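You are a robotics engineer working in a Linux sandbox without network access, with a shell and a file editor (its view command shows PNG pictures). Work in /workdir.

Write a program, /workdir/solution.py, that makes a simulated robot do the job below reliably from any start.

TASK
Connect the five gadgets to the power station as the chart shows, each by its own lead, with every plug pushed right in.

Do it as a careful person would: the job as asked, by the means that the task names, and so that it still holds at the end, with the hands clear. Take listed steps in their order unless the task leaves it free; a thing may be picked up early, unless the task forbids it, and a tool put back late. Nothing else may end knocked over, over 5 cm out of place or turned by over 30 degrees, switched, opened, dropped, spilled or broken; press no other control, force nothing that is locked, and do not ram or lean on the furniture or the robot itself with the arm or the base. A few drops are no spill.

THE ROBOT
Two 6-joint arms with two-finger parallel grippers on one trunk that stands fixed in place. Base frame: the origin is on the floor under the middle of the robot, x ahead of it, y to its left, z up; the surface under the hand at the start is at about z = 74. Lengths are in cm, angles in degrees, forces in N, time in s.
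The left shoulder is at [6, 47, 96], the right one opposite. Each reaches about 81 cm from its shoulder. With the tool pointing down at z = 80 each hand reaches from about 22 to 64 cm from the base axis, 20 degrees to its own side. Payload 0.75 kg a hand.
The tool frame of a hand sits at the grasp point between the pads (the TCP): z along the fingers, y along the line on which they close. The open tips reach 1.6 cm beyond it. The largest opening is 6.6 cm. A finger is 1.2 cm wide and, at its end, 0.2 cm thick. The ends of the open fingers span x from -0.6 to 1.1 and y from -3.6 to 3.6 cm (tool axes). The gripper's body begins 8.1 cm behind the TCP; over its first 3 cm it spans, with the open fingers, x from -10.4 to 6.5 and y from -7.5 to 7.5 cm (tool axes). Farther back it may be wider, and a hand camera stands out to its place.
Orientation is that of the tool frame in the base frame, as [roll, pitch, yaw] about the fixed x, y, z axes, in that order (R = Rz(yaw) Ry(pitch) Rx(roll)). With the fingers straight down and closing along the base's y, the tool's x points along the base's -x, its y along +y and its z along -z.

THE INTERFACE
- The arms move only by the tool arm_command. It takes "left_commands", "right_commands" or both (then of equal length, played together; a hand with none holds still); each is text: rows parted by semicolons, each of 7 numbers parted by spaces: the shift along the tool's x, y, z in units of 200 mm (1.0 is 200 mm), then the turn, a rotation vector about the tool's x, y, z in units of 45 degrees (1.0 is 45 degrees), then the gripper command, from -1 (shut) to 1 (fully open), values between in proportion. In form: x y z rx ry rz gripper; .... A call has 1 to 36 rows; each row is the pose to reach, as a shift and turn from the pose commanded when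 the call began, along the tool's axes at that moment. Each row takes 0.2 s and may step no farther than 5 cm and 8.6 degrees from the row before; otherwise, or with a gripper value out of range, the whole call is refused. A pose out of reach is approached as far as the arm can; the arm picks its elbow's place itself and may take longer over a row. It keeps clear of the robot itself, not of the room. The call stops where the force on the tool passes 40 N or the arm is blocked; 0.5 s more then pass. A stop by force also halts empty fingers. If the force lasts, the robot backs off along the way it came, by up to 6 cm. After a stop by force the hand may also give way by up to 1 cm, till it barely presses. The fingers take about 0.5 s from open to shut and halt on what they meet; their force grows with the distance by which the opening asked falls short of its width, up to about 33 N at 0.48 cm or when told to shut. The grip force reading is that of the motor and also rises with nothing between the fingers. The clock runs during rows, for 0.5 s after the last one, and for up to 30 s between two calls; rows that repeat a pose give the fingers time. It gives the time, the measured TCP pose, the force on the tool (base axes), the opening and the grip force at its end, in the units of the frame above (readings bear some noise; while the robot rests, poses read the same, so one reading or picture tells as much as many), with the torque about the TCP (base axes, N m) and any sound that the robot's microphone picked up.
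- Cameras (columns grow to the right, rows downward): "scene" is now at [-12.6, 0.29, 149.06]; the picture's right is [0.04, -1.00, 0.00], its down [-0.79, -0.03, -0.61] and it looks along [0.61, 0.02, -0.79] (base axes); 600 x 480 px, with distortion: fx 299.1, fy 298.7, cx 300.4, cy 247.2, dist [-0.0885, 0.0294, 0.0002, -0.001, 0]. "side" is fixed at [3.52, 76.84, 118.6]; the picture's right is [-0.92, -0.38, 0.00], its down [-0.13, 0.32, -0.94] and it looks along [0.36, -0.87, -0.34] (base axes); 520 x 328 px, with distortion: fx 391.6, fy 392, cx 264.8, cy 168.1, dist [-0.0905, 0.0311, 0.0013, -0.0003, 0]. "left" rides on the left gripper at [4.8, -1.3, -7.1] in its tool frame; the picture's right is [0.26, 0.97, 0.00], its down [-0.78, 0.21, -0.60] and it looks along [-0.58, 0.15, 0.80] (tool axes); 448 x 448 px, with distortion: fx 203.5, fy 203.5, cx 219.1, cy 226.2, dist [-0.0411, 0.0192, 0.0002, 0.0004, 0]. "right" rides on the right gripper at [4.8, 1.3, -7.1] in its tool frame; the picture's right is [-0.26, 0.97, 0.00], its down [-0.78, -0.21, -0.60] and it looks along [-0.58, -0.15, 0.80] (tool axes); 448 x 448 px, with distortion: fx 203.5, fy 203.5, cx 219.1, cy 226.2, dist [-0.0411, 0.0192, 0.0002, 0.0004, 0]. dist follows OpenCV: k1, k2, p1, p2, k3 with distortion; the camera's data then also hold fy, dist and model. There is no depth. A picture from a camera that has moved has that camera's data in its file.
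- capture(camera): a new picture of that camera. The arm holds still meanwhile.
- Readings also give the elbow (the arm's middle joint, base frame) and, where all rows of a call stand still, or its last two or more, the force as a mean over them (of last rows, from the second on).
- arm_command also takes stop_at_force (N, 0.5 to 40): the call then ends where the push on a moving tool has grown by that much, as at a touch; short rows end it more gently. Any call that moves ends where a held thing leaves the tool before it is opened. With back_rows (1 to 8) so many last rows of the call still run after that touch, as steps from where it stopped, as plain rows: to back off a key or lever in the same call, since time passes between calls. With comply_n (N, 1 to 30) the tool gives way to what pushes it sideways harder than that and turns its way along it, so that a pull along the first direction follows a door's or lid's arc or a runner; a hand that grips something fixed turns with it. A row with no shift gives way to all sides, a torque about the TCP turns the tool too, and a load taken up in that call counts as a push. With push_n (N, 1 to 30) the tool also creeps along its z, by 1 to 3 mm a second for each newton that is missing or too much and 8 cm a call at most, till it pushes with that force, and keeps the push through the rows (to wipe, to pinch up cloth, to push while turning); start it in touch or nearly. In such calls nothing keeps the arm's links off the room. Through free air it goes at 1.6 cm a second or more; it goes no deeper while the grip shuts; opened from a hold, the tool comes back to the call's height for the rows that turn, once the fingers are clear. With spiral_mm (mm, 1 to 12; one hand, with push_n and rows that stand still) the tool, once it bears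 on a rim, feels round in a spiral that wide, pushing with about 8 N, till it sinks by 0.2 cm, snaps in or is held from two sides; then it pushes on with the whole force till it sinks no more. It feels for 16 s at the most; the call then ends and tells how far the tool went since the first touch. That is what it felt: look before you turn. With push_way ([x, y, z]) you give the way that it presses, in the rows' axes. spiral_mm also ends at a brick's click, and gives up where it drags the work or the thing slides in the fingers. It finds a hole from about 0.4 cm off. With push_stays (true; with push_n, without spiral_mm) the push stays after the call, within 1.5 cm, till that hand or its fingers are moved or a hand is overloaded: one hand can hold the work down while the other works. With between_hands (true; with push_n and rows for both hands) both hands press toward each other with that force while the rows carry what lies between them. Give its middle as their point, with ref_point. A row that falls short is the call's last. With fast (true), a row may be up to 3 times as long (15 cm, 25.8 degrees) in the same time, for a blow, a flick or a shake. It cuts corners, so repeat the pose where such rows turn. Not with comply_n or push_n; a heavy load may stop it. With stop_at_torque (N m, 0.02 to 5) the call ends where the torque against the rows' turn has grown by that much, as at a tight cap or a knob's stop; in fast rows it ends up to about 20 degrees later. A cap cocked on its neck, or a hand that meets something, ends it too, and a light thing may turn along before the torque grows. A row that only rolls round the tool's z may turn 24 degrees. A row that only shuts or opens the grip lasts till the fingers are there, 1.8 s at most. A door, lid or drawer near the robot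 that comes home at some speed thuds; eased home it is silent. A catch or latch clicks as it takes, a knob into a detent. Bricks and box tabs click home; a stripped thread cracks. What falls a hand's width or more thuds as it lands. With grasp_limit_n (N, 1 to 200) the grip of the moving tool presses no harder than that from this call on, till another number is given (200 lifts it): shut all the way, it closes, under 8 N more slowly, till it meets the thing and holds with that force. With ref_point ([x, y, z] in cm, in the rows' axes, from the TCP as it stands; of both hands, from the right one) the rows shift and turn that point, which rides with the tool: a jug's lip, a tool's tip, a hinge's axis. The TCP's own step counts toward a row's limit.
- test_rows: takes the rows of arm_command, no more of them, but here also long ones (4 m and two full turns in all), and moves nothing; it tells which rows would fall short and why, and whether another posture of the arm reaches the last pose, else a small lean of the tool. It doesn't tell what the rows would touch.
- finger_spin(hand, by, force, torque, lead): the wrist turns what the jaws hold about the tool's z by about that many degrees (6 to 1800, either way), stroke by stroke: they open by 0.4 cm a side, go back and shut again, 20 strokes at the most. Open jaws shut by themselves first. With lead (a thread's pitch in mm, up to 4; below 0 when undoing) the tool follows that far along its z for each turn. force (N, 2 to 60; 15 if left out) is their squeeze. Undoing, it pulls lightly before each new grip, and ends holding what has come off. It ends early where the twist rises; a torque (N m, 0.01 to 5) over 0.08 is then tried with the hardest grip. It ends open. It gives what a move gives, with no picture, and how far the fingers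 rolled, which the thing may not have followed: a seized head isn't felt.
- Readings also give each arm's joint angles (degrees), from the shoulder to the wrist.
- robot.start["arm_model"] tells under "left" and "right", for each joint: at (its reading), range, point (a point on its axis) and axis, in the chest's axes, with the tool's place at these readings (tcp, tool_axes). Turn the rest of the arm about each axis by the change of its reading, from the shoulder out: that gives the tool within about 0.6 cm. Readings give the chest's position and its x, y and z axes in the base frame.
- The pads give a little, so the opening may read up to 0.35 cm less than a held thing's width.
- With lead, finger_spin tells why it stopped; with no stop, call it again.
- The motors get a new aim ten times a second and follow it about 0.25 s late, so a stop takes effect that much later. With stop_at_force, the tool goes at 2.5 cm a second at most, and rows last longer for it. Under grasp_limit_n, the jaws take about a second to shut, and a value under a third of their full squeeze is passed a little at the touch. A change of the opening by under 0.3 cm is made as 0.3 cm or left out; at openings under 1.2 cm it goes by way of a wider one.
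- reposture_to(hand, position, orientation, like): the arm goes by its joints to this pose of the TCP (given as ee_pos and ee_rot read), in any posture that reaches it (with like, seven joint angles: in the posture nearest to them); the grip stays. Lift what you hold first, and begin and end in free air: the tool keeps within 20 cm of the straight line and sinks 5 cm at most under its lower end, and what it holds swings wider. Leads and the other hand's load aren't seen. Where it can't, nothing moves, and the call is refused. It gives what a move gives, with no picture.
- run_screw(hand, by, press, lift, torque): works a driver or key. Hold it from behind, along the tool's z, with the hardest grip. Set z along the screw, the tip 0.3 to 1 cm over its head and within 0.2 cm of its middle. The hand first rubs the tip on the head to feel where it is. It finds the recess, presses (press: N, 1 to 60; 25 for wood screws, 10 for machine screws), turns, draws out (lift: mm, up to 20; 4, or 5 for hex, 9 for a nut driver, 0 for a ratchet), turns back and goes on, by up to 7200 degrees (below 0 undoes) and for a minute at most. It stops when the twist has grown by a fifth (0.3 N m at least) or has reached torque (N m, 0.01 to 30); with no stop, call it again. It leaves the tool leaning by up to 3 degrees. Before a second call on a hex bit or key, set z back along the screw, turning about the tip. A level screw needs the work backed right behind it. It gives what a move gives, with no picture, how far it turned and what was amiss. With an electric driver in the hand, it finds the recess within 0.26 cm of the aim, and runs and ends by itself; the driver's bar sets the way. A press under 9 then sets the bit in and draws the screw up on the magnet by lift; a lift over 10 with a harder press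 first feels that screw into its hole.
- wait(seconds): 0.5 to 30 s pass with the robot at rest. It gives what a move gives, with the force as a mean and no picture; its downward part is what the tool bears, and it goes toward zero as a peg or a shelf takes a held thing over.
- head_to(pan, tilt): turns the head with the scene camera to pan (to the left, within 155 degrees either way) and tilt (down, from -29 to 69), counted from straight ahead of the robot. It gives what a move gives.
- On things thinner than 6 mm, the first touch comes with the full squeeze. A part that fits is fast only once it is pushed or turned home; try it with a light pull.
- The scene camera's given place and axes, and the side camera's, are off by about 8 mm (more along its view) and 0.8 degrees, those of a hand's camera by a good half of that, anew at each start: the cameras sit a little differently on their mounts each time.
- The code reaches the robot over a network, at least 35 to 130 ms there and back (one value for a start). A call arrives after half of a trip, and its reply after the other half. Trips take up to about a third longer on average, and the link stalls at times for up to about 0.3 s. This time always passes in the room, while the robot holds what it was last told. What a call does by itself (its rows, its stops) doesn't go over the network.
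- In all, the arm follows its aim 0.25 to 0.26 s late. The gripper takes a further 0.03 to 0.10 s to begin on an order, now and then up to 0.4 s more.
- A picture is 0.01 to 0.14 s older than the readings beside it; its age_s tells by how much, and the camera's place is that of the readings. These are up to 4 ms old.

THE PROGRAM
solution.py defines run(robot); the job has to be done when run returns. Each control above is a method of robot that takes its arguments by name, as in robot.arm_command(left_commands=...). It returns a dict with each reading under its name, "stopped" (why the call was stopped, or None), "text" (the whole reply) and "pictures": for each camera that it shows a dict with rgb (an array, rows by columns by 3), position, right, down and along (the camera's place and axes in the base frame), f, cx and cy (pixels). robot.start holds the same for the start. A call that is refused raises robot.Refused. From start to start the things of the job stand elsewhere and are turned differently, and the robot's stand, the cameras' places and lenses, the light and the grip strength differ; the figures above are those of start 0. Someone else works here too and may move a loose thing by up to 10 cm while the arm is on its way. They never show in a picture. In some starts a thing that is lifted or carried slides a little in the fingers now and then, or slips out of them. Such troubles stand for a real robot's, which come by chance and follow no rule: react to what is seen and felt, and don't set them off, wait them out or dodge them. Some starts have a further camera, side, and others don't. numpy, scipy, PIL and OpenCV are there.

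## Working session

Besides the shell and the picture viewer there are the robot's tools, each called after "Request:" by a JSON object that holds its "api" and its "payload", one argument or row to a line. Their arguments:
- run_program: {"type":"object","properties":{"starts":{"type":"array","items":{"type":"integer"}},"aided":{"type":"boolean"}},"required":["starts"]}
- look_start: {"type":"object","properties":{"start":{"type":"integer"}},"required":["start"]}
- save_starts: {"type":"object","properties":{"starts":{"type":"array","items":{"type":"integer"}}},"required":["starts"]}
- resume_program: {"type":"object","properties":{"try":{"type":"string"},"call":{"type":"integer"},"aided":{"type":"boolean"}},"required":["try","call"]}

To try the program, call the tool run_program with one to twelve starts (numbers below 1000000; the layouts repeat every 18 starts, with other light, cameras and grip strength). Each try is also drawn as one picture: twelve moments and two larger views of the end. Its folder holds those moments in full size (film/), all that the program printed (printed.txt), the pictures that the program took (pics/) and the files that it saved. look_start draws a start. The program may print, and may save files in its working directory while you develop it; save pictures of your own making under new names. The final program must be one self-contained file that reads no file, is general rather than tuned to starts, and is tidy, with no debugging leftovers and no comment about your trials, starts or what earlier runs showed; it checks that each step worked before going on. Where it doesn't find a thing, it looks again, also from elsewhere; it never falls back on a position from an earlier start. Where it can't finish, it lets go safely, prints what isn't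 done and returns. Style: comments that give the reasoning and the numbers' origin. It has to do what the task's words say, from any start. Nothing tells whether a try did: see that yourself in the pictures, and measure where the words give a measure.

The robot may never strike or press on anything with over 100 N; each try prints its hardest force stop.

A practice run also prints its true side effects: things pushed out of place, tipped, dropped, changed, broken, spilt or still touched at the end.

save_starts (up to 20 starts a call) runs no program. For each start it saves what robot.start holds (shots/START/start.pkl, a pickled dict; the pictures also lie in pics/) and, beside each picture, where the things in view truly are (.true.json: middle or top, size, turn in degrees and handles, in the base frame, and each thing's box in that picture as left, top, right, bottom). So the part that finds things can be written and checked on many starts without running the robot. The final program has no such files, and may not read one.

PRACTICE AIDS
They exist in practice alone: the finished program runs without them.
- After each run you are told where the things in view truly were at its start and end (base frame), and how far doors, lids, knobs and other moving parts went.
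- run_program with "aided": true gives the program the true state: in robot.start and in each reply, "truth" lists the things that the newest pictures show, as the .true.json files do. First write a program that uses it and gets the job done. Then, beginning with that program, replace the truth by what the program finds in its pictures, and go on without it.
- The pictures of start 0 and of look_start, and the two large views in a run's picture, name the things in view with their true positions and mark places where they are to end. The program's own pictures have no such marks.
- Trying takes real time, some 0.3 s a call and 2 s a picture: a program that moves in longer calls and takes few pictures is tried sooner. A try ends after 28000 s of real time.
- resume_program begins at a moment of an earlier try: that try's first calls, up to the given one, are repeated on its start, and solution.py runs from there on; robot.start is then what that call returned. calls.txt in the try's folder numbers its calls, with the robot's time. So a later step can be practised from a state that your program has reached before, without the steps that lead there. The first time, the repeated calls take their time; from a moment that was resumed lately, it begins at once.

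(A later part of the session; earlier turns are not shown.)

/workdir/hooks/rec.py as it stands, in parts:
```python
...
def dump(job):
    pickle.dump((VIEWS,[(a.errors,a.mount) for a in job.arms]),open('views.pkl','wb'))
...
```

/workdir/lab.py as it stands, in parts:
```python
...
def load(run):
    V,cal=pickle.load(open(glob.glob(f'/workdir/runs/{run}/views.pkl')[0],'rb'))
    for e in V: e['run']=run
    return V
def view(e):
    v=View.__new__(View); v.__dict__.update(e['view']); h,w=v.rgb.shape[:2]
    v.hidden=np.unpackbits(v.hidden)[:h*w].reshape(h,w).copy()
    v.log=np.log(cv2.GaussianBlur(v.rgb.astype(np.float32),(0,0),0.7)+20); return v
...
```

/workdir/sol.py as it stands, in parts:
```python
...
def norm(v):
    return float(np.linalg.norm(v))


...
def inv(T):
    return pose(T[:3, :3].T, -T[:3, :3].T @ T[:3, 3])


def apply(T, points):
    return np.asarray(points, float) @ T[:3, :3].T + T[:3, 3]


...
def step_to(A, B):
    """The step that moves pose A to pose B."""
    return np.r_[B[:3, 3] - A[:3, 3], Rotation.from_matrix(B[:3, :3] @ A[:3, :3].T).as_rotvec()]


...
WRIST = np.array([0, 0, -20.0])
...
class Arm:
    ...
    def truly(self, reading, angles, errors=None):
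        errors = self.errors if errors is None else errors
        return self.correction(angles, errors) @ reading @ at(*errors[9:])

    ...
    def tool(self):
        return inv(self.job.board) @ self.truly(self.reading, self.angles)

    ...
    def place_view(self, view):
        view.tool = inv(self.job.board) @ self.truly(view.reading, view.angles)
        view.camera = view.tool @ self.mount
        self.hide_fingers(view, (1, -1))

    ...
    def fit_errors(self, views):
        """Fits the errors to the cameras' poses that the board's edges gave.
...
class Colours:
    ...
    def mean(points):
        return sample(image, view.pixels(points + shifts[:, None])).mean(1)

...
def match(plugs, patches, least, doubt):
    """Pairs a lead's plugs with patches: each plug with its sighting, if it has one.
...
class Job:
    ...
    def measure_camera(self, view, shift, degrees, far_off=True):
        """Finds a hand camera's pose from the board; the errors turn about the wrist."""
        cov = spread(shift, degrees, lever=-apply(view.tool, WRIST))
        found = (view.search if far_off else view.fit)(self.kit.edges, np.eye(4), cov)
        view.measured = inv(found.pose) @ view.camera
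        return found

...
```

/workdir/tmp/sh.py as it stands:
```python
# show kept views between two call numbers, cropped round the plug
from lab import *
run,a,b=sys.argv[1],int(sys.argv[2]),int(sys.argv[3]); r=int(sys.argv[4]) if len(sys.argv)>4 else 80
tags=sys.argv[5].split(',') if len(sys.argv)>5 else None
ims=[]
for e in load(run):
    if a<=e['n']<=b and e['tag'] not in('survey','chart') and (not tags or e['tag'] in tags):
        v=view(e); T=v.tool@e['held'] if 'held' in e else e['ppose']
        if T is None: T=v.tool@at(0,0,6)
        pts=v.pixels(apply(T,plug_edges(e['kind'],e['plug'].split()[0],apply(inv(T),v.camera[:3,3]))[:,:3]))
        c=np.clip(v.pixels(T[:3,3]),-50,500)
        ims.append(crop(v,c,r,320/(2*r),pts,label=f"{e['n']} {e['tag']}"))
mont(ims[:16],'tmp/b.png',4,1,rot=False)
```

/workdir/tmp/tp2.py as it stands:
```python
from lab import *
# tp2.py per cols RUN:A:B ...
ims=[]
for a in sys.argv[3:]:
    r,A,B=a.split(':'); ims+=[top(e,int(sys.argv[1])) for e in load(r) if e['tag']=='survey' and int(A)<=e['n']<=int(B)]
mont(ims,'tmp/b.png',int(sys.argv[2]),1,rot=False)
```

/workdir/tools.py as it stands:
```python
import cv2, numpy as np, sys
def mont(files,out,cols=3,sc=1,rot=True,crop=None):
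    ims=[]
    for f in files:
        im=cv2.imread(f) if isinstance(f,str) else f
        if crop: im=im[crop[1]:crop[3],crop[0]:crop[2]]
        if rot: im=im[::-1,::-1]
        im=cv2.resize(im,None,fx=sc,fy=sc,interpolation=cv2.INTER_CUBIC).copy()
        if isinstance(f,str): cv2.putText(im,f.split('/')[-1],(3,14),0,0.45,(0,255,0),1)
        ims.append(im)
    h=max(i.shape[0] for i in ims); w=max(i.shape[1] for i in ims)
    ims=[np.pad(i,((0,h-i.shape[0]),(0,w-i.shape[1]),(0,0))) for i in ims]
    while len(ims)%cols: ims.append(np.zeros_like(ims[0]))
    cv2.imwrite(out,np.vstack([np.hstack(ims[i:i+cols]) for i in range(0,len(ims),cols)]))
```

View /workdir/tmp/b.png

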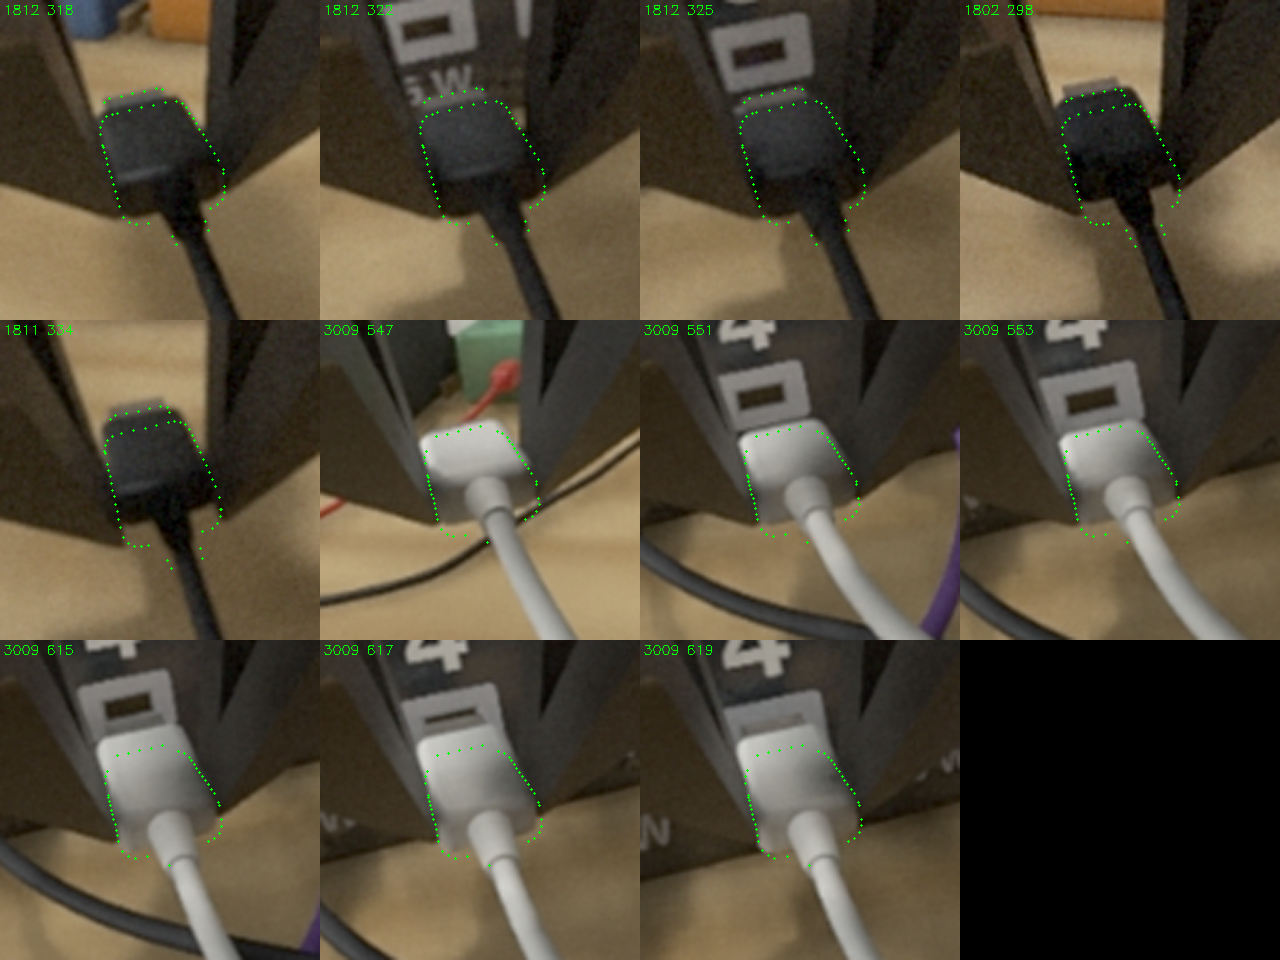

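```bash
cd /workdir && awk -F'[][]' '$2>=215 && $2<=335' runs/033_start1811/log.txt | grep -vE "housing [a-z ]+ [0-9]+ [0-9]+$|patch|push" | cut -c1-150 | head -90; ./py tmp/tp2.py 1 4 033_start1811:240:320 2>&1 | tail -2
```

```text
[215] held 21 25 42 1.35 [ 0.06  0.06  0.    0.02 -0.01 -0.23] err [ 0.08  0.21 -0.06] -1.5
[218] nudge [ 0.08 -0.01 -0.17  0.17  0.09 -0.11]
[219] socket 48 61 [ 0.03 -0.07 -0.09 -0.07 -0.15 -0.44] [0.05 0.02 0.02]
[219] held 32 33 43 0.4 [-0.01 -0.01 -0.    0.01 -0.02 -0.2 ] err [ 0.07 -0.08 -0.11] -1.1
[220] nudge [-0.03  0.14  0.07  0.01  0.16 -0.08]
[221] socket 46 62 [-0.   -0.04 -0.06 -0.24 -0.11 -0.2 ] [0.04 0.02 0.02]
[221] held 30 29 37 0.32 [ 0.   -0.01 -0.    0.01 -0.02 -0.15] err [ 0.13  0.02 -0.04] -1.2
[222] nudge [ 0.14  0.09 -0.09 -0.11  0.05  0.09]
[223] socket 58 69 [-0.07 -0.04 -0.06 -0.22  0.04 -0.05] [0.03 0.02 0.02]
[223] held 27 27 37 0.56 [-0.01 -0.   -0.    0.02 -0.06  0.  ] err [ 0.12 -0.02 -0.1 ] -1.1
[224] nudge [-0.03 -0.01 -0.08 -0.12  0.04  0.23]
[225] nudge [-0.03  0.03 -0.02  0.16 -0.04 -0.1 ]
[226] nudge [ 0.04 -0.    0.   -0.04 -0.05 -0.06]
[227] nudge [-0.09 -0.04  0.09  0.05 -0.05 -0.04]
[228] nudge [ 0.05  0.04 -0.04 -0.05 -0.06 -0.08]
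[229] aim red wide plug 0 -0.06 [ 7.88 10.56  3.03] 1.59 err [ 0.1   0.01 -0.06] 0.0
[237] heard: snap
[239] result red wide plug home err [ 0.12 -0.02 -0.17] -1.1
[241] CK {}
[244] overview 258 354
[244] survey yew 1,30 178 | yef 0,24 -6 | blw 1,16 0 | blb -3,13 -0 | whw 1,-24 -2 | whf 1,-30 -3 | puw -11,6 -75 | puf -9,-18 -39 B [37.7 -7. ] 0
[246] board 112 141 [ 0.09 -0.26 -0.03  0.04  0.07  0.32]
[246] spot err [-0.04  0.05 -0.02] 0 90 [74.9, 76.1]
[246] carry black small plug right 16 [ 1.  -2.5  0.   0. ] room 4.34 cost 1.44 
[249] board 74 145 [-0.19 -0.08 -0.3   0.01  0.88 -0.19]
[249] spot err [ 2.17  2.74 -0.01] -8 90 [74.9, 76.1]
[249] cords black small plug 0.62
[250] right hand out of reach, approached as far as the arm can: row 2 (row 2: joint 2 at its end (1 is at the shoulder); short by 0.7 cm and 1.0 degr
[251] right hand out of reach, approached as far as the arm can: row 1 (row 1: joint 2 at its end (1 is at the shoulder); short by 1.5 cm and 2.0 degr
[251] nudge [ 0.21  0.25 -2.34 -0.95  0.52 -1.47]
[252] low 21 48 [ 0.06  0.02  0.01 -1.09  0.42 -2.9 ] err [ 2.17  2.74 -0.01] -8 90 [74.9, 76.1]
[253] right hand out of reach, approached as far as the arm can: row 1 (row 1: joint 2 at its end (1 is at the shoulder); short by 0.8 cm and 1.0 degr
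[253] nudge [ 0.22  0.19 -2.93 -1.62  0.74 -3.  ]
[254] right hand out of reach, approached as far as the arm can: row 1 (row 1: joint 2 at its end (1 is at the shoulder); short by 1.0 cm and 1.0 degr
[254] nudge [ 0.1   0.28 -2.99 -1.63  0.98 -2.16]
[255] right hand out of reach, approached as far as the arm can: row 1 (row 1: joint 2 at its end (1 is at the shoulder); short by 0.9 cm and 1.0 degr
[255] nudge [ 0.41  0.93 -0.77 -0.13  0.22 -2.24]
[256] STOP stopped in row 2 (right hand): the force on the tool passed its limit at 40 N (the readings are from after the stop); the commanded pose is
[256] right hand out of reach, approached as far as the arm can: row 1 (row 1: joint 2 at its end (1 is at the shoulder); short by 1.2 cm and 2.0 degr
[256] Setback the right arm met something
[258] CK {}
[260] overview 260 354
[260] survey yew 1,30 178 | yef 0,24 -6 | blw -3,13 10 | blb -1,16 -4 | whw 1,-24 -2 | whf 1,-30 -3 | puw -11,6 -75 | puf -9,-18 -39 B [37.7 -7. ] 0
[262] board 102 143 [ 0.02  0.01 -0.    0.    0.08  0.24]
[262] spot err [-0.05  0.09 -0.02] 0 90 [74.9, 76.1]
[264] board 111 135 [-0.03 -0.   -0.04  0.11  0.08  0.16]
[264] spot err [-0.03  0.14 -0.02] 0 90 [74.9, 76.1]
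[264] carry black small plug right 16 [ 0. -3.  0.  0.] room 3.04 cost 1.75 
[267] board 61 148 [-0.18  0.02 -0.3   0.22  0.75 -0.13]
[267] spot err [-0.34  0.06 -0.02] -2 90 [74.9, 76.1]
[267] cords black small plug 0.88
[269] nudge [-0.03 -0.06 -0.1  -0.16  0.16 -0.07]
[270] low 22 45 [-0.1  -0.07 -0.03 -2.    0.89  0.42] err [-0.34  0.06 -0.02] -2 90 [74.9, 76.1]
[271] nudge [-0.16 -0.3  -0.47 -0.66  0.29  0.04]
[272] nudge [ 0.08  0.06  0.12 -0.14 -0.08 -0.27]
[273] nudge [ 0.11  0.25  0.4   0.54 -0.18  0.31]
[276] grip -0.2 -0.56 -0.56 1.17 1.08
[279] nudge [ 0.19  0.15  0.09  0.18 -0.09  0.15]
[280] nudge [ 0.32  0.32  0.27  0.65 -0.4   0.16]
[282] CK {}
[285] overview 261 354
[285] survey yew 1,30 178 | yef 0,24 -6 | blw -0,17 0 | blb -0,-3 -0 | whw 1,-24 -2 | whf 1,-30 -3 | puw -11,6 -75 | puf -9,-18 -39 B [37.7 -7. ] 0
[287] board 125 163 [-0.01  0.01 -0.    0.03  0.11  0.2 ]
[287] spot err [-0.01  0.13 -0.01] -1 90 [74.9, 75.8]
[287] direct black wide plug right 25 1.54
[290] board 157 208 [-0.14  0.18 -0.19 -0.2   0.76 -0.5 ]
[290] socket 140 159 [-0.01  0.05 -0.38 -0.33  0.47 -0.67] [0.02 0.01 0.02]
[292] nudge [ 0.05  0.    0.06 -0.22 -0.12  0.04]
[293] nudge [-0.08 -0.03 -0.05 -0.13 -0.03  0.05]
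[294] floor [-2.5   0.03] -0.43 -0.06
[297] board 41 207 [-0.05 -0.04 -0.03  0.15 -0.06 -0.35]
[297] spot err [-0.32 -0.16 -0.03] -2 90 [74.9, 75.8]
[297] cords black wide plug 2.0
[299] nudge [-0.12  0.04 -0.08 -0.17  0.32 -0.14]
[300] low 33 58 [-0.05 -0.08 -0.07  0.19  2.43 -0.58] err [-0.32 -0.16 -0.03] -2 90 [74.9, 75.8]
[301] nudge [ 0.08  0.13  0.18  0.21 -0.23  0.05]
[302] nudge [ 0.21  0.3   0.36  0.84 -0.47  0.16]
[305] grip 0.25 0.11 0.11 0.0 0.0
[305] Setback the fingers closed to 0.00 cm on the black wide plug
[306] right hand out of reach, approached as far as the arm can: row 1 (row 1: the arm can't take that pose from this posture; short by 0.0 cm and 3.0
[308] CK {}
[310] overview 262 354
[310] survey yew 1,30 178 | yef 0,24 -6 | blw -0,16 27 | blb -0,-3 -0 | whw 1,-24 -2 | whf 1,-30 -3 | puw -11,6 -75 | puf -9,-18 -39 B [37.7 -7. ] 0
[312] board 115 156 [-0.06 -0.06  0.02 -0.07  0.13  0.07]
[312] spot err [-0.04  0.1  -0.01] -1 90 [74.9, 75.8]
[312] direct black wide plug right 24 1.46
[315] board 92 107 [-0.15  0.02 -0.19 -0.06  0.65  0.03]
[315] socket 91 98 [ 0.01  0.02 -0.36 -0.2   0.36 -0.71] [0.03 0.01 0.02]
[317] nudge [0.11 0.26 0.51 0.49 0.   0.14]
[318] nudge [ 0.04  0.02  0.01  0.5  -0.11 -0.15]
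```

```bash
cd /workdir && cat tmp/lab.py | head -40; python3 - <<'EOF'
import re,glob,numpy as np
for d in sorted(glob.glob('runs/033*')):
    rows=[];cur=None
    for l in open(d+'/log.txt'):
        m=re.match(r'\[\d+\] (carry|direct) (\w+) (\w+) plug (\w+) (\d+)',l)
        if m: cur=m[2][0]+m[3][0]+m[4][0].upper()
        m=re.match(r'\[\d+\] grip (\S+) (\S+)',l)
        if m: rows.append(f'{cur}{float(m[2]):+.1f}'.replace('+0.','+.').replace('-0.','-.'))
    print(d[-5:],*rows)
EOF
```

```text
10095 bsL-.2 psR-.2 pwR-.3 rsR-.0 rwR-.1 rwL-.1 bsR-.2 bwR-.4 bsR-.0 ywL-.1 ysL-.1 wwR+.0 wsR+.1 wsL-.0 psR-.0
t1800 psR-.2 bsL-.1 pwL-.1 rsR-.1 rwR-.2 rwL-.1 rwL-.1 bsL-.0 bwL-.1 bsR-.2 ywL-.1 ysL-.1 wwR-.0 wsR-.0 wsL-.1 pwR-.3 psR+.0
t1801 bsL+.1 psL-.2 pwL-.1 rsR+.0 rwR-.1 rwL-.1 bsL-.1 bwL-.1 bsR-.1 ywL-.1 ysL-.1 wwR+.1 wwL-.2 wsR+.1 wsL-.1 psR-.0
t1802 bsL-.1 psR-.1 pwR-.2 rsR+.0 rwR-.1 rwL-.1 bsR-.3 bwR-.4 bwR-.4 bsR-.2 ywL+.0 ysL-.1 wwR+.1 wsR+.1 wsL-.2 pwR-.2 psR+.1
t1804 psR-.2 bsL-.1 pwR-.3 rsR-.1 rwR-.2 rwL-.1 bsL-.0 bwL-.0 bsR-.1 ywL-.1 ysL-.1 wwR+.0 wsR-.1 wsL-.0 psR-.2 psR+.0
t1807 psR-.3 bsL-.1 pwL-.1 rsR+.0 rwR-.3 rwL-.1 bsL-.1 bwL-.0 bsR-.3 ywL-.0 ysL-.0 wwR-.0 wsR-.0 wsL-.1 pwR-.3 psR-.0
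t1809 psR-.2 bsL-.1 pwR-.3 rsR+.1 rwR-.2 rwL-.0 bsR-.4 bwR-.5 bsR-.2 ywL-.0 ysL+.0 wwR+.0 wsR+.1 wsL+.0 pwR-.3 psR+.1
t1811 psR-.3 bsL-.1 pwR-.3 rsR-.0 rwR-.2 rwL-.1 bsR-.6 bwR+.1 bwR-.6 bwR-.6 bsR+.2 bsR-.3 ywL-.1 ysL-.1 wwR+.1 wsR+.1 wsL+.0 pwR-.4 psR+.1
t1812 psR-.1 bsL-.1 pwR-.2 rsR+.0 rwR-.1 rwL+.0 bsR-.3 bwR-.4 bwR-.4 bsR+.1 ywL-.0 ysL-.1 wwR+.1 wsR+.1 wsL+.1 psR+.1
t1816 bsL-.1 psR-.2 pwL-.1 pwR-.2 rsR+.0 rwR-.2 rwL-.0 bsL+.1 bwL+.1 bsR-.1 ywL+.0 ysL+.0 wwR+.1 wsR+.2 wsL+.1 psR-.0
t3009 psR-.1 pwL-.1 pwR-.2 rsR-.0 rwR-.1 rwL-.1 bsL-.0 bwL-.0 bsR-.1 ywL-.0 ysL-.0 wwR+.0 wwR-.1 wwR-.1 wwR-.1 wsR+.0 wsL-.1 psR-.1
t5045 bsL-.1 psR-.2 pwR-.3 rsR-.0 rwR-.1 rwL+.0 bsL+.0 bsR-.2 bwR-.4 bsR-.0 ywL+.1 ysL+.0 wwR+.1 wsR+.0 wsL+.1 psR+.0cat: tmp/lab.py: No such file or directory
```

```bash
cd /workdir && cat py; f=$(find . -name lab.py | head -1); echo $f; cat $f | head -50
```

```text
#!/bin/sh
PYTHONPATH=$PYTHONPATH:/workdir exec python3 "$@"
./lab.py
import sys; sys.path.insert(0,'/workdir')
import importlib, sol
from sol import *
import pickle, glob, time
from tools import mont
np.set_printoptions(precision=2,suppress=True,linewidth=170)
def load(run):
    V,cal=pickle.load(open(glob.glob(f'/workdir/runs/{run}/views.pkl')[0],'rb'))
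    for e in V: e['run']=run
    return V
def view(e):
    v=View.__new__(View); v.__dict__.update(e['view']); h,w=v.rgb.shape[:2]
    v.hidden=np.unpackbits(v.hidden)[:h*w].reshape(h,w).copy()
    v.log=np.log(cv2.GaussianBlur(v.rgb.astype(np.float32),(0,0),0.7)+20); return v
def crop(v,c,r=50,sc=4,pts=None,gamma=0.7,label=None,pts2=None):
    c=np.round(c).astype(int); im=np.pad(v.rgb,((300,300),(300,300),(0,0)))[c[1]+300-r:c[1]+300+r,c[0]+300-r:c[0]+300+r]
    im=cv2.resize((255*(im[:,:,::-1]/255.)**gamma).astype(np.uint8),None,fx=sc,fy=sc,interpolation=cv2.INTER_CUBIC)
    for P,col in ((pts,(0,255,0)),(pts2,(255,255,0))):
        if P is not None:
            for p in P: cv2.circle(im,tuple(np.round((p-c+r+.5)*sc-.5).astype(int)),1,col,-1)
    im=im[::-1,::-1].copy()
    if label: cv2.putText(im,label,(3,14),0,0.45,(0,255,0),1)
    return im
HOME=[('yellow','wide',29.9),('yellow','flat',24.1),('black','wide',16.4),('black','barrel',10.6),('purple','wide',2.9),('purple','flat',-2.9),('red','wide',-10.6),('red','barrel',-16.4),('white','wide',-24.1),('white','flat',-29.9)]
def top(e,per=6,x0=-21,x1=17,y=40,label=None):
    v=view(e); xs=np.arange(x1,x0,-1/per); ys=np.arange(y,-y,-1/per)
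    P=np.stack(np.meshgrid(xs,ys,[0.3],indexing='ij'),-1)[:,:,0]; uv=v.pixels(P)
    im=sample(v.rgb,uv)[...,::-1]*((apply(inv(v.camera),P)[...,2]>2)[...,None]); im=(255*(im/255.)**0.85).astype(np.uint8).copy()
    cv2.putText(im,label or str(e['n']),(3,14),0,0.45,(0,0,0),2); return im
def tops(run,out='tmp/b.png',cols=3,sel=slice(None),per=6):
    mont([top(e,per) for e in load(run) if e['tag']=='survey'][sel],out,cols,1,rot=False)
```

```bash
cd /workdir && cat > tmp/calres.py <<'EOF'
# residuals of the arm model over the run's own looks, with the true board; refits with and without sag terms
from lab import *
from multiprocessing import Pool
class R: pass
def go(run):
    V,cal=pickle.load(open(f'runs/{run}/views.pkl','rb')); lay=int(run.split('start')[1])%18
    r=R(); r.start=pickle.load(open(f'shots/{lay}/start.pkl','rb'))
    ck=pickle.load(open(f'runs/{run}/ck.pkl','rb')); st=pickle.loads(ck[sorted(ck)[1]])
    job=Job(r); out=[]
    for arm,d in zip(job.arms,st['arms']):
        arm.__dict__.update(d); vs=[]
        for e in V:
            if e['tag']=='spot' and e['side']==arm.side and e['n']<450:
                v=view(e); job.board=e['board']; arm.place_view(v)
                f=job.measure_camera(v,0.25,0.7)
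                if f.share>0.5 and f.agreeing>60:
                    vs.append((v.reading,v.angles,e['board']@v.measured,f.cov,v.tool[:3,3]))
        out.append((run,arm.side,d,vs))
    return out
if __name__=='__main__':
    res=sum(Pool(8).map(go,[d[5:] for d in sorted(glob.glob('runs/033*'))]),[])
    pickle.dump(res,open('tmp/calres.pkl','wb'))
EOF
time ./py tmp/calres.py && cat > tmp/calres2.py <<'EOF'
from lab import *
class R: pass
r=R(); r.start=pickle.load(open('shots/0/start.pkl','rb')); job=Job(r)
rows=[]
for run,side,d,vs in pickle.load(open('tmp/calres.pkl','rb')):
    arm=job.arms[side=='right']; arm.__dict__.update(d)
    for rd,an,cam,cov,tl in vs:
        T=arm.truly(rd,an); M=cam@inv(arm.mount)
        s=step_to(T,M); w=apply(T,WRIST)-arm.shoulder
        rows.append((arm.sign,norm(w),T[1,3]*arm.sign,*(s*(1,1,1,57,57,57))))
rows=np.array(rows)
for sg in (1,-1):
    for lo,hi in ((30,40),(40,45),(45,50),(50,53),(53,56),(56,62)):
        k=rows[(rows[:,0]==sg)&(rows[:,1]>=lo)&(rows[:,1]<hi)]
        if len(k): print(sg,lo,len(k),k[:,3:].mean(0),k[:,3:].std(0))
EOF
./py tmp/calres2.py
```

```text
1 30 19 [ 0.    0.04 -0.05  0.1   0.07 -0.08] [0.03 0.04 0.04 0.16 0.13 0.09]
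1 40 31 [-0.01  0.05 -0.   -0.1   0.03 -0.16] [0.05 0.05 0.05 0.15 0.09 0.16]
1 45 35 [-0.    0.05  0.01 -0.1  -0.02 -0.2 ] [0.06 0.06 0.04 0.1  0.11 0.18]
1 50 35 [ 0.01  0.04  0.02  0.01 -0.1  -0.12] [0.04 0.06 0.04 0.12 0.12 0.14]
1 53 21 [ 0.02  0.01  0.03 -0.09 -0.05 -0.08] [0.04 0.04 0.05 0.19 0.23 0.14]
1 56 9 [-0.   -0.01  0.02 -0.13  0.1  -0.04] [0.03 0.03 0.03 0.19 0.13 0.1 ]
-1 30 11 [ 0.08  0.07 -0.03 -0.11  0.11 -0.02] [0.03 0.04 0.04 0.09 0.1  0.11]
-1 40 21 [0.02 0.04 0.01 0.03 0.05 0.07] [0.04 0.07 0.09 0.26 0.25 0.18]
-1 45 38 [-0.02 -0.01  0.07  0.19 -0.03  0.16] [0.05 0.08 0.09 0.22 0.25 0.25]
-1 50 16 [-0.03  0.    0.09  0.24 -0.18  0.24] [0.03 0.1  0.08 0.18 0.25 0.13]
-1 53 22 [-0.05 -0.    0.15  0.2  -0.17  0.14] [0.03 0.1  0.16 0.19 0.33 0.13]
-1 56 22 [-0.08  0.01  0.24  0.16 -0.15  0.  ] [0.05 0.07 0.17 0.16 0.37 0.22]
real	1m4.101s
user	2m1.663s
sys	0m4.078s
```

```bash
cd /workdir && cat > tmp/calres3.py <<'EOF'
from lab import *
class R: pass
r=R(); r.start=pickle.load(open('shots/0/start.pkl','rb')); job=Job(r); job.board=np.eye(4)
rows=[]
for run,side,d,vs in pickle.load(open('tmp/calres.pkl','rb')):
    arm=job.arms[side=='right']; arm.__dict__.update(d); e0=arm.errors.copy()
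    W=[]
    for rd,an,cam,cov,tl in vs:
        v=R(); v.reading,v.angles,v.measured=rd,an,cam; W.append(v)
    m=arm.fit_errors(W)
    if side=='right': print(run[-5:],len(W),arm.errors-e0,np.median(m).round(1))
    for rd,an,cam,cov,tl in vs:
        T=arm.truly(rd,an); M=cam@inv(arm.mount)
        s=step_to(T,M); w=apply(T,WRIST)-arm.shoulder
        rows.append((arm.sign,norm(w),T[1,3]*arm.sign,*(s*(1,1,1,57,57,57))))
rows=np.array(rows)
for sg in (1,-1):
    for lo,hi in ((30,40),(40,45),(45,50),(50,53),(53,56),(56,62)):
        k=rows[(rows[:,0]==sg)&(rows[:,1]>=lo)&(rows[:,1]<hi)]
        if len(k): print(sg,lo,len(k),k[:,3:].mean(0),k[:,3:].std(0))
EOF
./py tmp/calres3.py
```

```text
10095 14 [-0.06 -0.8  -0.52  0.45  1.16 -0.56 -0.05 -0.09 -0.78  0.03  0.03 -0.01] 1.2
t1800 9 [-0.27 -0.26 -1.28  0.35  1.32 -0.96 -0.37 -0.18 -0.72  0.04  0.02 -0.01] 1.3
t1801 6 [-0.96  0.95 -1.51  0.21  0.16 -1.27 -0.92  0.27  0.13  0.06 -0.02  0.  ] 1.6
t1802 14 [ 0.24 -0.62 -0.28  0.06  0.7  -0.12  0.08 -0.19 -0.54  0.02  0.01  0.01] 1.5
t1804 9 [ 0.39 -0.57  0.21  0.16  0.22  0.25  0.38 -0.19 -0.34  0.08 -0.02 -0.02] 1.8
t1807 7 [-0.22  0.27 -1.51  0.37  1.08 -0.73 -0.33 -0.29 -0.36  0.02  0.02  0.01] 1.3
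t1809 12 [-0.07 -0.71 -0.72  0.36  1.16 -0.8  -0.21 -0.17 -0.76 -0.02  0.04  0.02] 1.5
t1811 15 [ 0.78 -1.42  0.93 -0.31  0.22  0.7   0.59 -0.2  -0.53  0.    0.03  0.01] 2.6
t1812 13 [-0.45 -0.37 -1.49  0.42  1.39 -1.25 -0.63 -0.07 -0.89 -0.01  0.01  0.01] 1.6
t1816 10 [ 0.1  -0.4  -0.55  0.31  0.56 -0.39  0.04 -0.25 -0.57  0.08 -0.   -0.02] 2.1
t3009 8 [ 0.15  0.28 -1.25  0.19  1.17 -0.09 -0.02 -0.26 -0.34 -0.    0.    0.02] 1.4
t5045 13 [ 0.12 -0.78 -0.32  0.26  0.93 -0.4   0.02 -0.15 -0.75  0.    0.03 -0.  ] 1.6
1 30 19 [-0.01  0.01 -0.02  0.14  0.07  0.03] [0.03 0.05 0.03 0.14 0.11 0.12]
1 40 31 [-0.01 -0.    0.01 -0.05  0.05 -0.03] [0.04 0.04 0.03 0.15 0.09 0.16]
1 45 35 [-0.01  0.    0.01 -0.05  0.02 -0.06] [0.06 0.05 0.03 0.08 0.09 0.17]
1 50 36 [ 0.01  0.01 -0.01  0.04 -0.08  0.01] [0.04 0.05 0.04 0.1  0.1  0.12]
1 53 21 [ 0.02 -0.01 -0.02 -0.06 -0.01  0.03] [0.03 0.03 0.04 0.18 0.21 0.13]
1 56 8 [-0.03  0.   -0.   -0.1   0.21  0.05] [0.02 0.02 0.05 0.19 0.15 0.11]
-1 30 10 [ 0.01  0.07 -0.02 -0.18  0.39 -0.2 ] [0.04 0.05 0.04 0.1  0.14 0.18]
-1 40 23 [-0.02  0.03 -0.03 -0.09  0.24 -0.07] [0.04 0.06 0.04 0.23 0.19 0.12]
-1 45 37 [-0.02 -0.02 -0.01  0.06  0.09  0.04] [0.04 0.06 0.04 0.17 0.19 0.19]
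-1 50 16 [ 0.02 -0.   -0.02  0.06 -0.12  0.05] [0.04 0.08 0.05 0.13 0.18 0.12]
-1 53 24 [ 0.01 -0.02  0.02  0.02 -0.18  0.03] [0.03 0.06 0.05 0.14 0.23 0.1 ]
-1 56 20 [ 0.01  0.02  0.04  0.03 -0.12 -0.1 ] [0.04 0.06 0.07 0.2  0.24 0.22]
```

```bash
cd /workdir && awk -F'[][]' '($2>=408 && $2<=498)' runs/033_start1811/log.txt | grep -vE "housing [a-z ]+ [0-9]+ [0-9]+$|patch|nudge" | cut -c1-130 | head -80; grep -E "inspect" runs/033_start1811/log.txt | cut -c1-100
```

```text
[409] board 100 129 [ 0.03 -0.06 -0.16 -0.11  0.42 -0.2 ]
[409] spot err [-0.17 -0.08 -0.01] -2 90 [74.9, 76.1]
[409] cords black small plug 2.0
[412] low 25 46 [ 0.02  0.06 -0.03 -3.7   1.06  0.94] err [-0.17 -0.08 -0.01] -2 90 [74.9, 76.1]
[418] grip 0.27 0.16 0.16 1.13 1.08
[420] held 9 25 30 5.08 [ 0.    0.04 -0.    0.    0.01  0.16] err [-0.24 -0.    0.25] 2.0
[426] socket 15 20 [ 0.09  0.01 -0.12 -0.01 -0.12  0.  ] [0.08 0.03 0.04]
[426] held 9 28 30 6.01 [ 0.    0.04 -0.   -0.    0.   -0.05] err [-0.15  0.17  0.38] 2.7
[431] socket 13 18 [ 0.08  0.05 -0.13  0.04 -0.08  0.06] [0.07 0.02 0.04]
[431] held 8 23 28 5.6 [ 0.    0.04 -0.   -0.    0.   -0.06] err [-0.22  0.19  0.35] 4.3
[433] socket 12 17 [ 0.11  0.07 -0.12  0.07 -0.14  0.11] [0.07 0.02 0.05]
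[433] held 9 24 28 5.62 [ 0.    0.03 -0.    0.    0.   -0.07] err [-0.22  0.15  0.33] 2.4
[439] aim black small plug 0 -0.06 [ 12.36 -22.38   2.04] 1.08 err [-0.25  0.15  0.34] 2.0
[440] push 0 [-0.14  0.07 -0.11] [ 0.02 -0.34  0.11]
[441] push 2 [-0.12  0.07 -0.12] [ 0.12 -0.44  0.14]
[442] push 4 [-0.12  0.06 -0.11] [ 0.21 -0.53  0.17]
[443] push 6 [-0.09  0.06 -0.12] [ 0.12 -0.43  0.24]
[444] push 8 [-0.06  0.07 -0.12] [ 0.11 -0.34  0.14]
[445] push 15 [-0.04  0.08 -0.14] [ 0.11 -0.03  0.42]
[446] push 18 [-0.04  0.09 -0.16] [ 0.01 -0.15  0.  ]
[448] result black small plug missed err [-0.21  0.11  0.29] 2.2
[456] socket 15 21 [ 0.28  0.06 -0.14 -0.01 -0.09  0.14] [0.08 0.03 0.04]
[456] held 9 26 30 5.7 [ 0.    0.03 -0.    0.    0.    0.06] err [-0.22  0.1   0.42] 4.6
[458] socket 12 17 [ 0.3   0.07 -0.13  0.01 -0.12  0.18] [0.07 0.02 0.04]
[458] held 9 21 28 5.17 [ 0.    0.04 -0.    0.    0.01  0.02] err [-0.22  0.13  0.36] 2.7
[460] socket 12 17 [ 0.27  0.1  -0.16  0.05 -0.01  0.23] [0.07 0.02 0.05]
[460] held 10 22 28 5.4 [ 0.    0.05 -0.    0.    0.01 -0.12] err [-0.21  0.19  0.34] 0.7
[471] aim black small plug 0 0.08 [ 12.52 -22.35   2.04] 1.08 err [-0.2   0.13  0.27] 3.8
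[472] push 0 [-0.22 -0.02 -0.18] [ 0.72 -1.02  0.06]
[473] push 2 [-0.2  -0.02 -0.2 ] [ 0.53 -0.91  0.6 ]
[474] push 4 [-0.16  0.01 -0.24] [ 0.22 -0.84  0.12]
[475] push 6 [-0.15  0.01 -0.25] [ 0.12 -0.85  0.09]
[476] push 8 [-0.13  0.03 -0.28] [ 0.02 -0.54  0.35]
[477] push 15 [ 0.35 -0.03 -0.15] [-0.29  0.63  0.22]
[478] STOP stopped in row 3 (right hand): the force on the tool passed its limit at 40 N (the readings are from after the stop); t
[478] stop 18 [0.76 0.01 0.04]
[479] push 18 [ 1.09 -0.08  1.69] [ 1.75 -0.35  0.31]
[481] result black small plug stuck err [-0.06  0.23  0.31] 5.4
[484] push 0 [1.87 0.44 2.16] [0.21 0.59 0.18]
[486] result black small plug stuck err [0.51 0.2  0.47] 26.4
[489] Setback the black small plug did not go into its socket
[496] CK {}
[498] overview 255 354
[498] board moved [ 0.72 -0.33  0.    0.    0.    0.02]
[498] survey yew 1,30 178 | yef 0,24 -6 | blb 2,-4 5 | whw 1,-24 -2 | whf 1,-30 -3 | puw -11,6 -75 | puf -9,-18 -39 B [37.8 -7. ] 
[895] inspect red wide plug 45 51 -0.01 -0.24
[898] inspect red small plug 36 42 0.25 0.35
[924] inspect yellow wide plug 31 51 -0.04 -1.48
[927] inspect yellow small plug 41 50 -0.0 2.22
[930] inspect black wide plug 38 51 0.05 5.69
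[932] inspect black small plug 25 42 0.0 -2.25
[934] inspect white wide plug 25 44 0.04 0.2
[937] inspect white small plug 39 44 0.02 0.27
[940] inspect purple wide plug 33 51 -0.07 -0.32
[942] inspect purple small plug 41 49 -0.15 -1.14
[947] inspect red small plug 34 42 0.34 -0.18
[983] inspect red small plug 31 42 -0.03 -0.05
```

```bash
cd /workdir && cat > tmp/heldstat.py <<'EOF'
import re,glob,numpy as np,sys
rows=[]
for d in sorted(sum((glob.glob(f'runs/{p}*') for p in sys.argv[1:]),[])):
    H=[];floor=None;first=False
    for l in open(d+'/log.txt'):
        m=re.match(r'\[(\d+)\] grip (\S+) (\S+)',l)
        if m: H=[];floor=float(m[3]);first=True
        m=re.match(r'\[\d+\] held (\d+) (\d+) (\d+) (\S+) ',l)
        if m: H.append([float(x) for x in m.groups()])
        m=re.match(r'\[(\d+)\] aim (\w+) (\w+) plug.*err \[(.*)\] (\S+)',l)
        if m: aim=(m[4],m[5])
        m=re.match(r'\[(\d+)\] result (\w+) (\w+) plug (\w+)',l)
        if m and first:
            first=False; h=np.array(H); rows.append((d[5:8]+d[14:],m[1],m[2][0]+m[3][0],m[4],floor,np.median(h[:,0]/h[:,2]),np.median(h[:,1]-h[:,0]),np.median(h[:,3]),aim))
print(len(rows))
for r in rows:
    if r[3]!='home' or r[6]>=10 or r[4]>0.2: print(*r[:5],'share %.2f gain %.0f px %.1f'%r[5:8],*r[8])
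EOF
python3 tmp/heldstat.py 030 031 033; ./py tmp/sh.py 033_start1811 409 433 55 spot,low,held
```

```text
304
03010 925 pw home -0.38 share 0.41 gain 14 px 2.7 -0.21  0.2  -0.41 -1.0
03020 318 bw home -0.55 share 0.26 gain 12 px 4.7 -0.15 -0.02 -0.36 -2.0
03020 704 ps home 0.23 share 0.76 gain 1 px 0.7 0.18 0.41 0.07 -1.2
03030 141 pw home -0.31 share 0.53 gain 13 px 1.2  0.13 -0.05 -0.34 -1.3
0306 147 pw home -0.12 share 0.22 gain 19 px 1.9  0.4   0.13 -0.3  -0.8
0311008 513 ww missed -0.02 share 0.60 gain 2 px 2.8  0.15  0.06 -0.2  -2.0
0311008 704 pw home -0.31 share 0.49 gain 10 px 2.1  0.17  0.06 -0.3  0.1
03110095 139 pw home -0.24 share 0.46 gain 10 px 2.7  0.17  0.01 -0.19 0.0
03110095 519 yw home -0.09 share 0.46 gain 12 px 4.8  0.21  0.09 -0.12 -6.1
0312017 140 pw home -0.12 share 0.30 gain 16 px 1.4  0.38  0.06 -0.28 0.0
0312017 514 ys home -0.01 share 0.50 gain 11 px 4.4  0.25  0.11 -0.   -5.0
0313009 671 ww stuck -0.09 share 0.52 gain 8 px 4.8  0.64 -0.12  0.16 -18.0
0313009 806 ps home -0.09 share 0.56 gain 12 px 2.4 0.49 0.24 0.08 -4.2
0315045 767 ws stuck -0.07 share 0.58 gain 4 px 1.7  0.44  0.11 -0.09 3.0
0316055 702 ps home 0.08 share 0.56 gain 10 px 1.4  0.43  0.22 -0.05 -0.9
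0319084 151 pw home -0.28 share 0.49 gain 14 px 2.0  0.28 -0.06 -0.3  -1.2
0319084 712 ps home -0.05 share 0.49 gain 14 px 3.2  0.13  0.09 -0.21 -4.1
03310095 142 pw home -0.3 share 0.41 gain 13 px 4.7 -0.03  0.03 -0.26 -1.0
03310095 727 ps home -0.01 share 0.53 gain 16 px 4.2 -0.05  0.46  0.07 -4.0
0331800 251 rw stuck -0.12 share 0.72 gain 2 px 1.0  0.21 -0.02 -0.13 -1.1
0331800 737 pw home -0.29 share 0.53 gain 12 px 2.5 -0.07 -0.07 -0.3  -1.2
0331801 148 pw home -0.15 share 0.37 gain 12 px 1.1  0.39  0.08 -0.16 -1.0
0331801 721 ps home -0.03 share 0.52 gain 12 px 1.4 0.47 0.18 0.05 -0.8
0331804 143 pw home -0.33 share 0.40 gain 15 px 2.7  0.17 -0.07 -0.22 -0.1
0331807 366 bs home -0.3 share 0.48 gain 11 px 3.1  0.03  0.2  -0.15 0.0
0331807 698 ps home -0.04 share 0.56 gain 12 px 1.1  0.5   0.15 -0.15 -0.9
0331809 587 ws home 0.03 share 0.33 gain 10 px 3.0  0.25  0.23 -0.13 -1.2
0331809 638 pw home -0.27 share 0.37 gain 15 px 4.5 -0.08  0.02 -0.37 0.2
0331811 392 bw home -0.61 share 0.25 gain 16 px 6.7 -0.21  0.08 -0.44 -2.0
0331811 448 bs missed 0.16 share 0.30 gain 16 px 5.6 -0.25  0.15  0.34 2.0
0331812 141 pw home -0.23 share 0.43 gain 15 px 2.7  0.1   0.02 -0.24 -4.1
0331812 385 bw home -0.37 share 0.13 gain 16 px 4.6 -0.08 -0.07 -0.28 -0.8
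0331812 487 yw home -0.04 share 0.47 gain 10 px 2.4  0.26  0.07 -0.25 0.1
0331812 662 ws missed 0.08 share 0.52 gain 8 px 3.4  0.17  0.03 -0.29 -1.0
0331816 163 pw home -0.16 share 0.56 gain 13 px 2.0  0.24  0.17 -0.24 0.2
0331816 714 ws home 0.08 share 0.55 gain 11 px 3.1 -0.    0.17 -0.01 -1.1
0331816 764 ps home -0.01 share 0.52 gain 12 px 2.6 0.39 0.6  0.08 -1.9
0333009 142 pw home -0.17 share 0.41 gain 16 px 3.9  0.13 -0.   -0.07 -2.0
0333009 608 ww missed -0.08 share 0.39 gain 6 px 8.2 -0.14 -0.07 -0.01 -2.0
0333009 679 ww home -0.1 share 0.19 gain 11 px 19.5 -0.3   0.   -0.27 -2.7
0333009 815 ps home -0.1 share 0.57 gain 14 px 3.7  0.25 -0.07  0.18 -6.1
0335045 145 pw home -0.29 share 0.49 gain 12 px 2.0  0.16 -0.08 -0.31 -0.1
```

View /workdir/tmp/b.png

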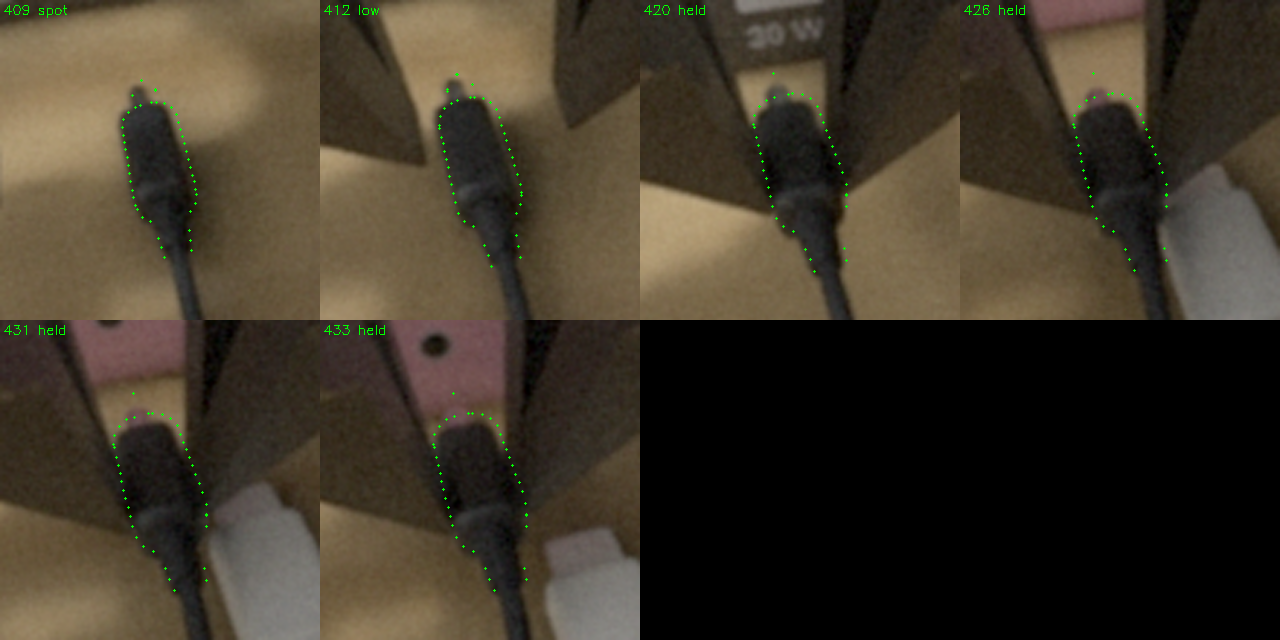

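```bash
cd /workdir && python3 - <<'EOF'
import re,glob,numpy as np,collections
R=collections.defaultdict(list)
for d in sorted(glob.glob('runs/03[013]*')):
    for l in open(d+'/log.txt'):
        m=re.match(r'\[(\d+)\] grip (\S+) (\S+) (\S+) (\S+) (\S+)',l)
        if m:
            n,a,f,f2,light,gap=map(float,m.groups())
            k={1.59:1.7,1.6:1.7,1.58:1.7,1.19:1.3,1.2:1.3,1.18:1.3,1.08:1.2,1.09:1.2,1.07:1.2}.get(gap)
            if k: R[(k,round(light-k,2))].append((a,f,d[5:8]+d[14:],n))
for k in sorted(R):
    v=R[k]; a=np.array([x[:2] for x in v]); print(k,len(v),'above %.2f floor %.2f  drop min %.2f'%(*a.mean(0),(a[:,0]-a[:,1]).min()), v if len(v)<3 else '')
EOF
grep -E "^\[(41[2-8])\]" runs/033_start1811/log.txt | cut -c1-120;  sed -n '413,419p' runs/033_start1811/calls.txt | cut -c1-220
```

```text
(1.2, -0.08) 9 above 0.15 floor -0.02  drop min 0.05 
(1.2, -0.07) 5 above 0.11 floor -0.08  drop min 0.10 
(1.2, -0.06) 3 above -0.04 floor -0.20  drop min 0.04 
(1.2, -0.05) 10 above 0.11 floor -0.06  drop min 0.00 
(1.2, -0.04) 4 above 0.20 floor -0.09  drop min 0.17 
(1.2, -0.03) 17 above 0.16 floor -0.15  drop min 0.13 
(1.2, -0.02) 31 above 0.12 floor -0.13  drop min 0.02 
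(1.2, -0.01) 10 above 0.18 floor -0.12  drop min 0.13 
(1.2, 0.0) 6 above 0.12 floor -0.19  drop min 0.16 
(1.3, -0.05) 2 above 0.19 floor -0.07  drop min 0.12 [(0.24, -0.15, '0331800', 648.0), (0.14, 0.02, '0331800', 763.0)]
(1.3, -0.04) 24 above 0.16 floor -0.07  drop min 0.04 
(1.3, -0.03) 47 above 0.16 floor -0.05  drop min 0.02 
(1.3, -0.02) 30 above 0.13 floor -0.10  drop min 0.01 
(1.3, -0.01) 26 above 0.16 floor -0.09  drop min 0.07 
(1.3, 0.0) 4 above 0.18 floor 0.04  drop min 0.08 
(1.3, 0.03) 1 above 0.18 floor -0.14  drop min 0.32 [(0.18, -0.14, '03014', 609.0)]
(1.3, 0.13) 1 above 0.20 floor -0.03  drop min 0.23 [(0.2, -0.03, '0319084', 638.0)]
(1.3, 0.18) 1 above 0.22 floor -0.08  drop min 0.30 [(0.22, -0.08, '03010', 564.0)]
(1.3, 0.22) 1 above 0.19 floor -0.06  drop min 0.25 [(0.19, -0.06, '03030', 619.0)]
(1.7, -0.04) 19 above 0.14 floor -0.13  drop min 0.00 
(1.7, -0.03) 33 above 0.14 floor -0.13  drop min 0.00 
(1.7, -0.02) 110 above 0.16 floor -0.15  drop min 0.01 
(1.7, -0.01) 18 above 0.13 floor -0.13  drop min 0.02 
(1.7, 0.0) 1 above 0.29 floor -0.20  drop min 0.49 [(0.29, -0.2, '0314036', 117.0)]
(1.7, 0.01) 1 above 0.00 floor -0.12  drop min 0.12 [(-0.0, -0.12, '03310095', 240.0)]
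(1.7, 0.12) 1 above 0.02 floor -0.02  drop min 0.04 [(0.02, -0.02, '0315045', 312.0)]
[412] low 25 46 [ 0.02  0.06 -0.03 -3.7   1.06  0.94] err [-0.17 -0.08 -0.01] -2 90 [74.9, 76.1]
[413] nudge [ 0.11  0.01  0.1   0.44 -0.09  0.29]
[414] nudge [ 0.06 -0.31  0.02 -0.17  0.11 -0.19]
[415] nudge [-0.05 -0.16 -0.07  0.03  0.02 -0.05]
[418] grip 0.27 0.16 0.16 1.13 1.08
413 612.8 s arm_command
414 613.8 s arm_command
415 614.8 s arm_command
416 616.8 s arm_command
417 618.9 s arm_command
418 620.1 s arm_command
419 621.5 s arm_command
```

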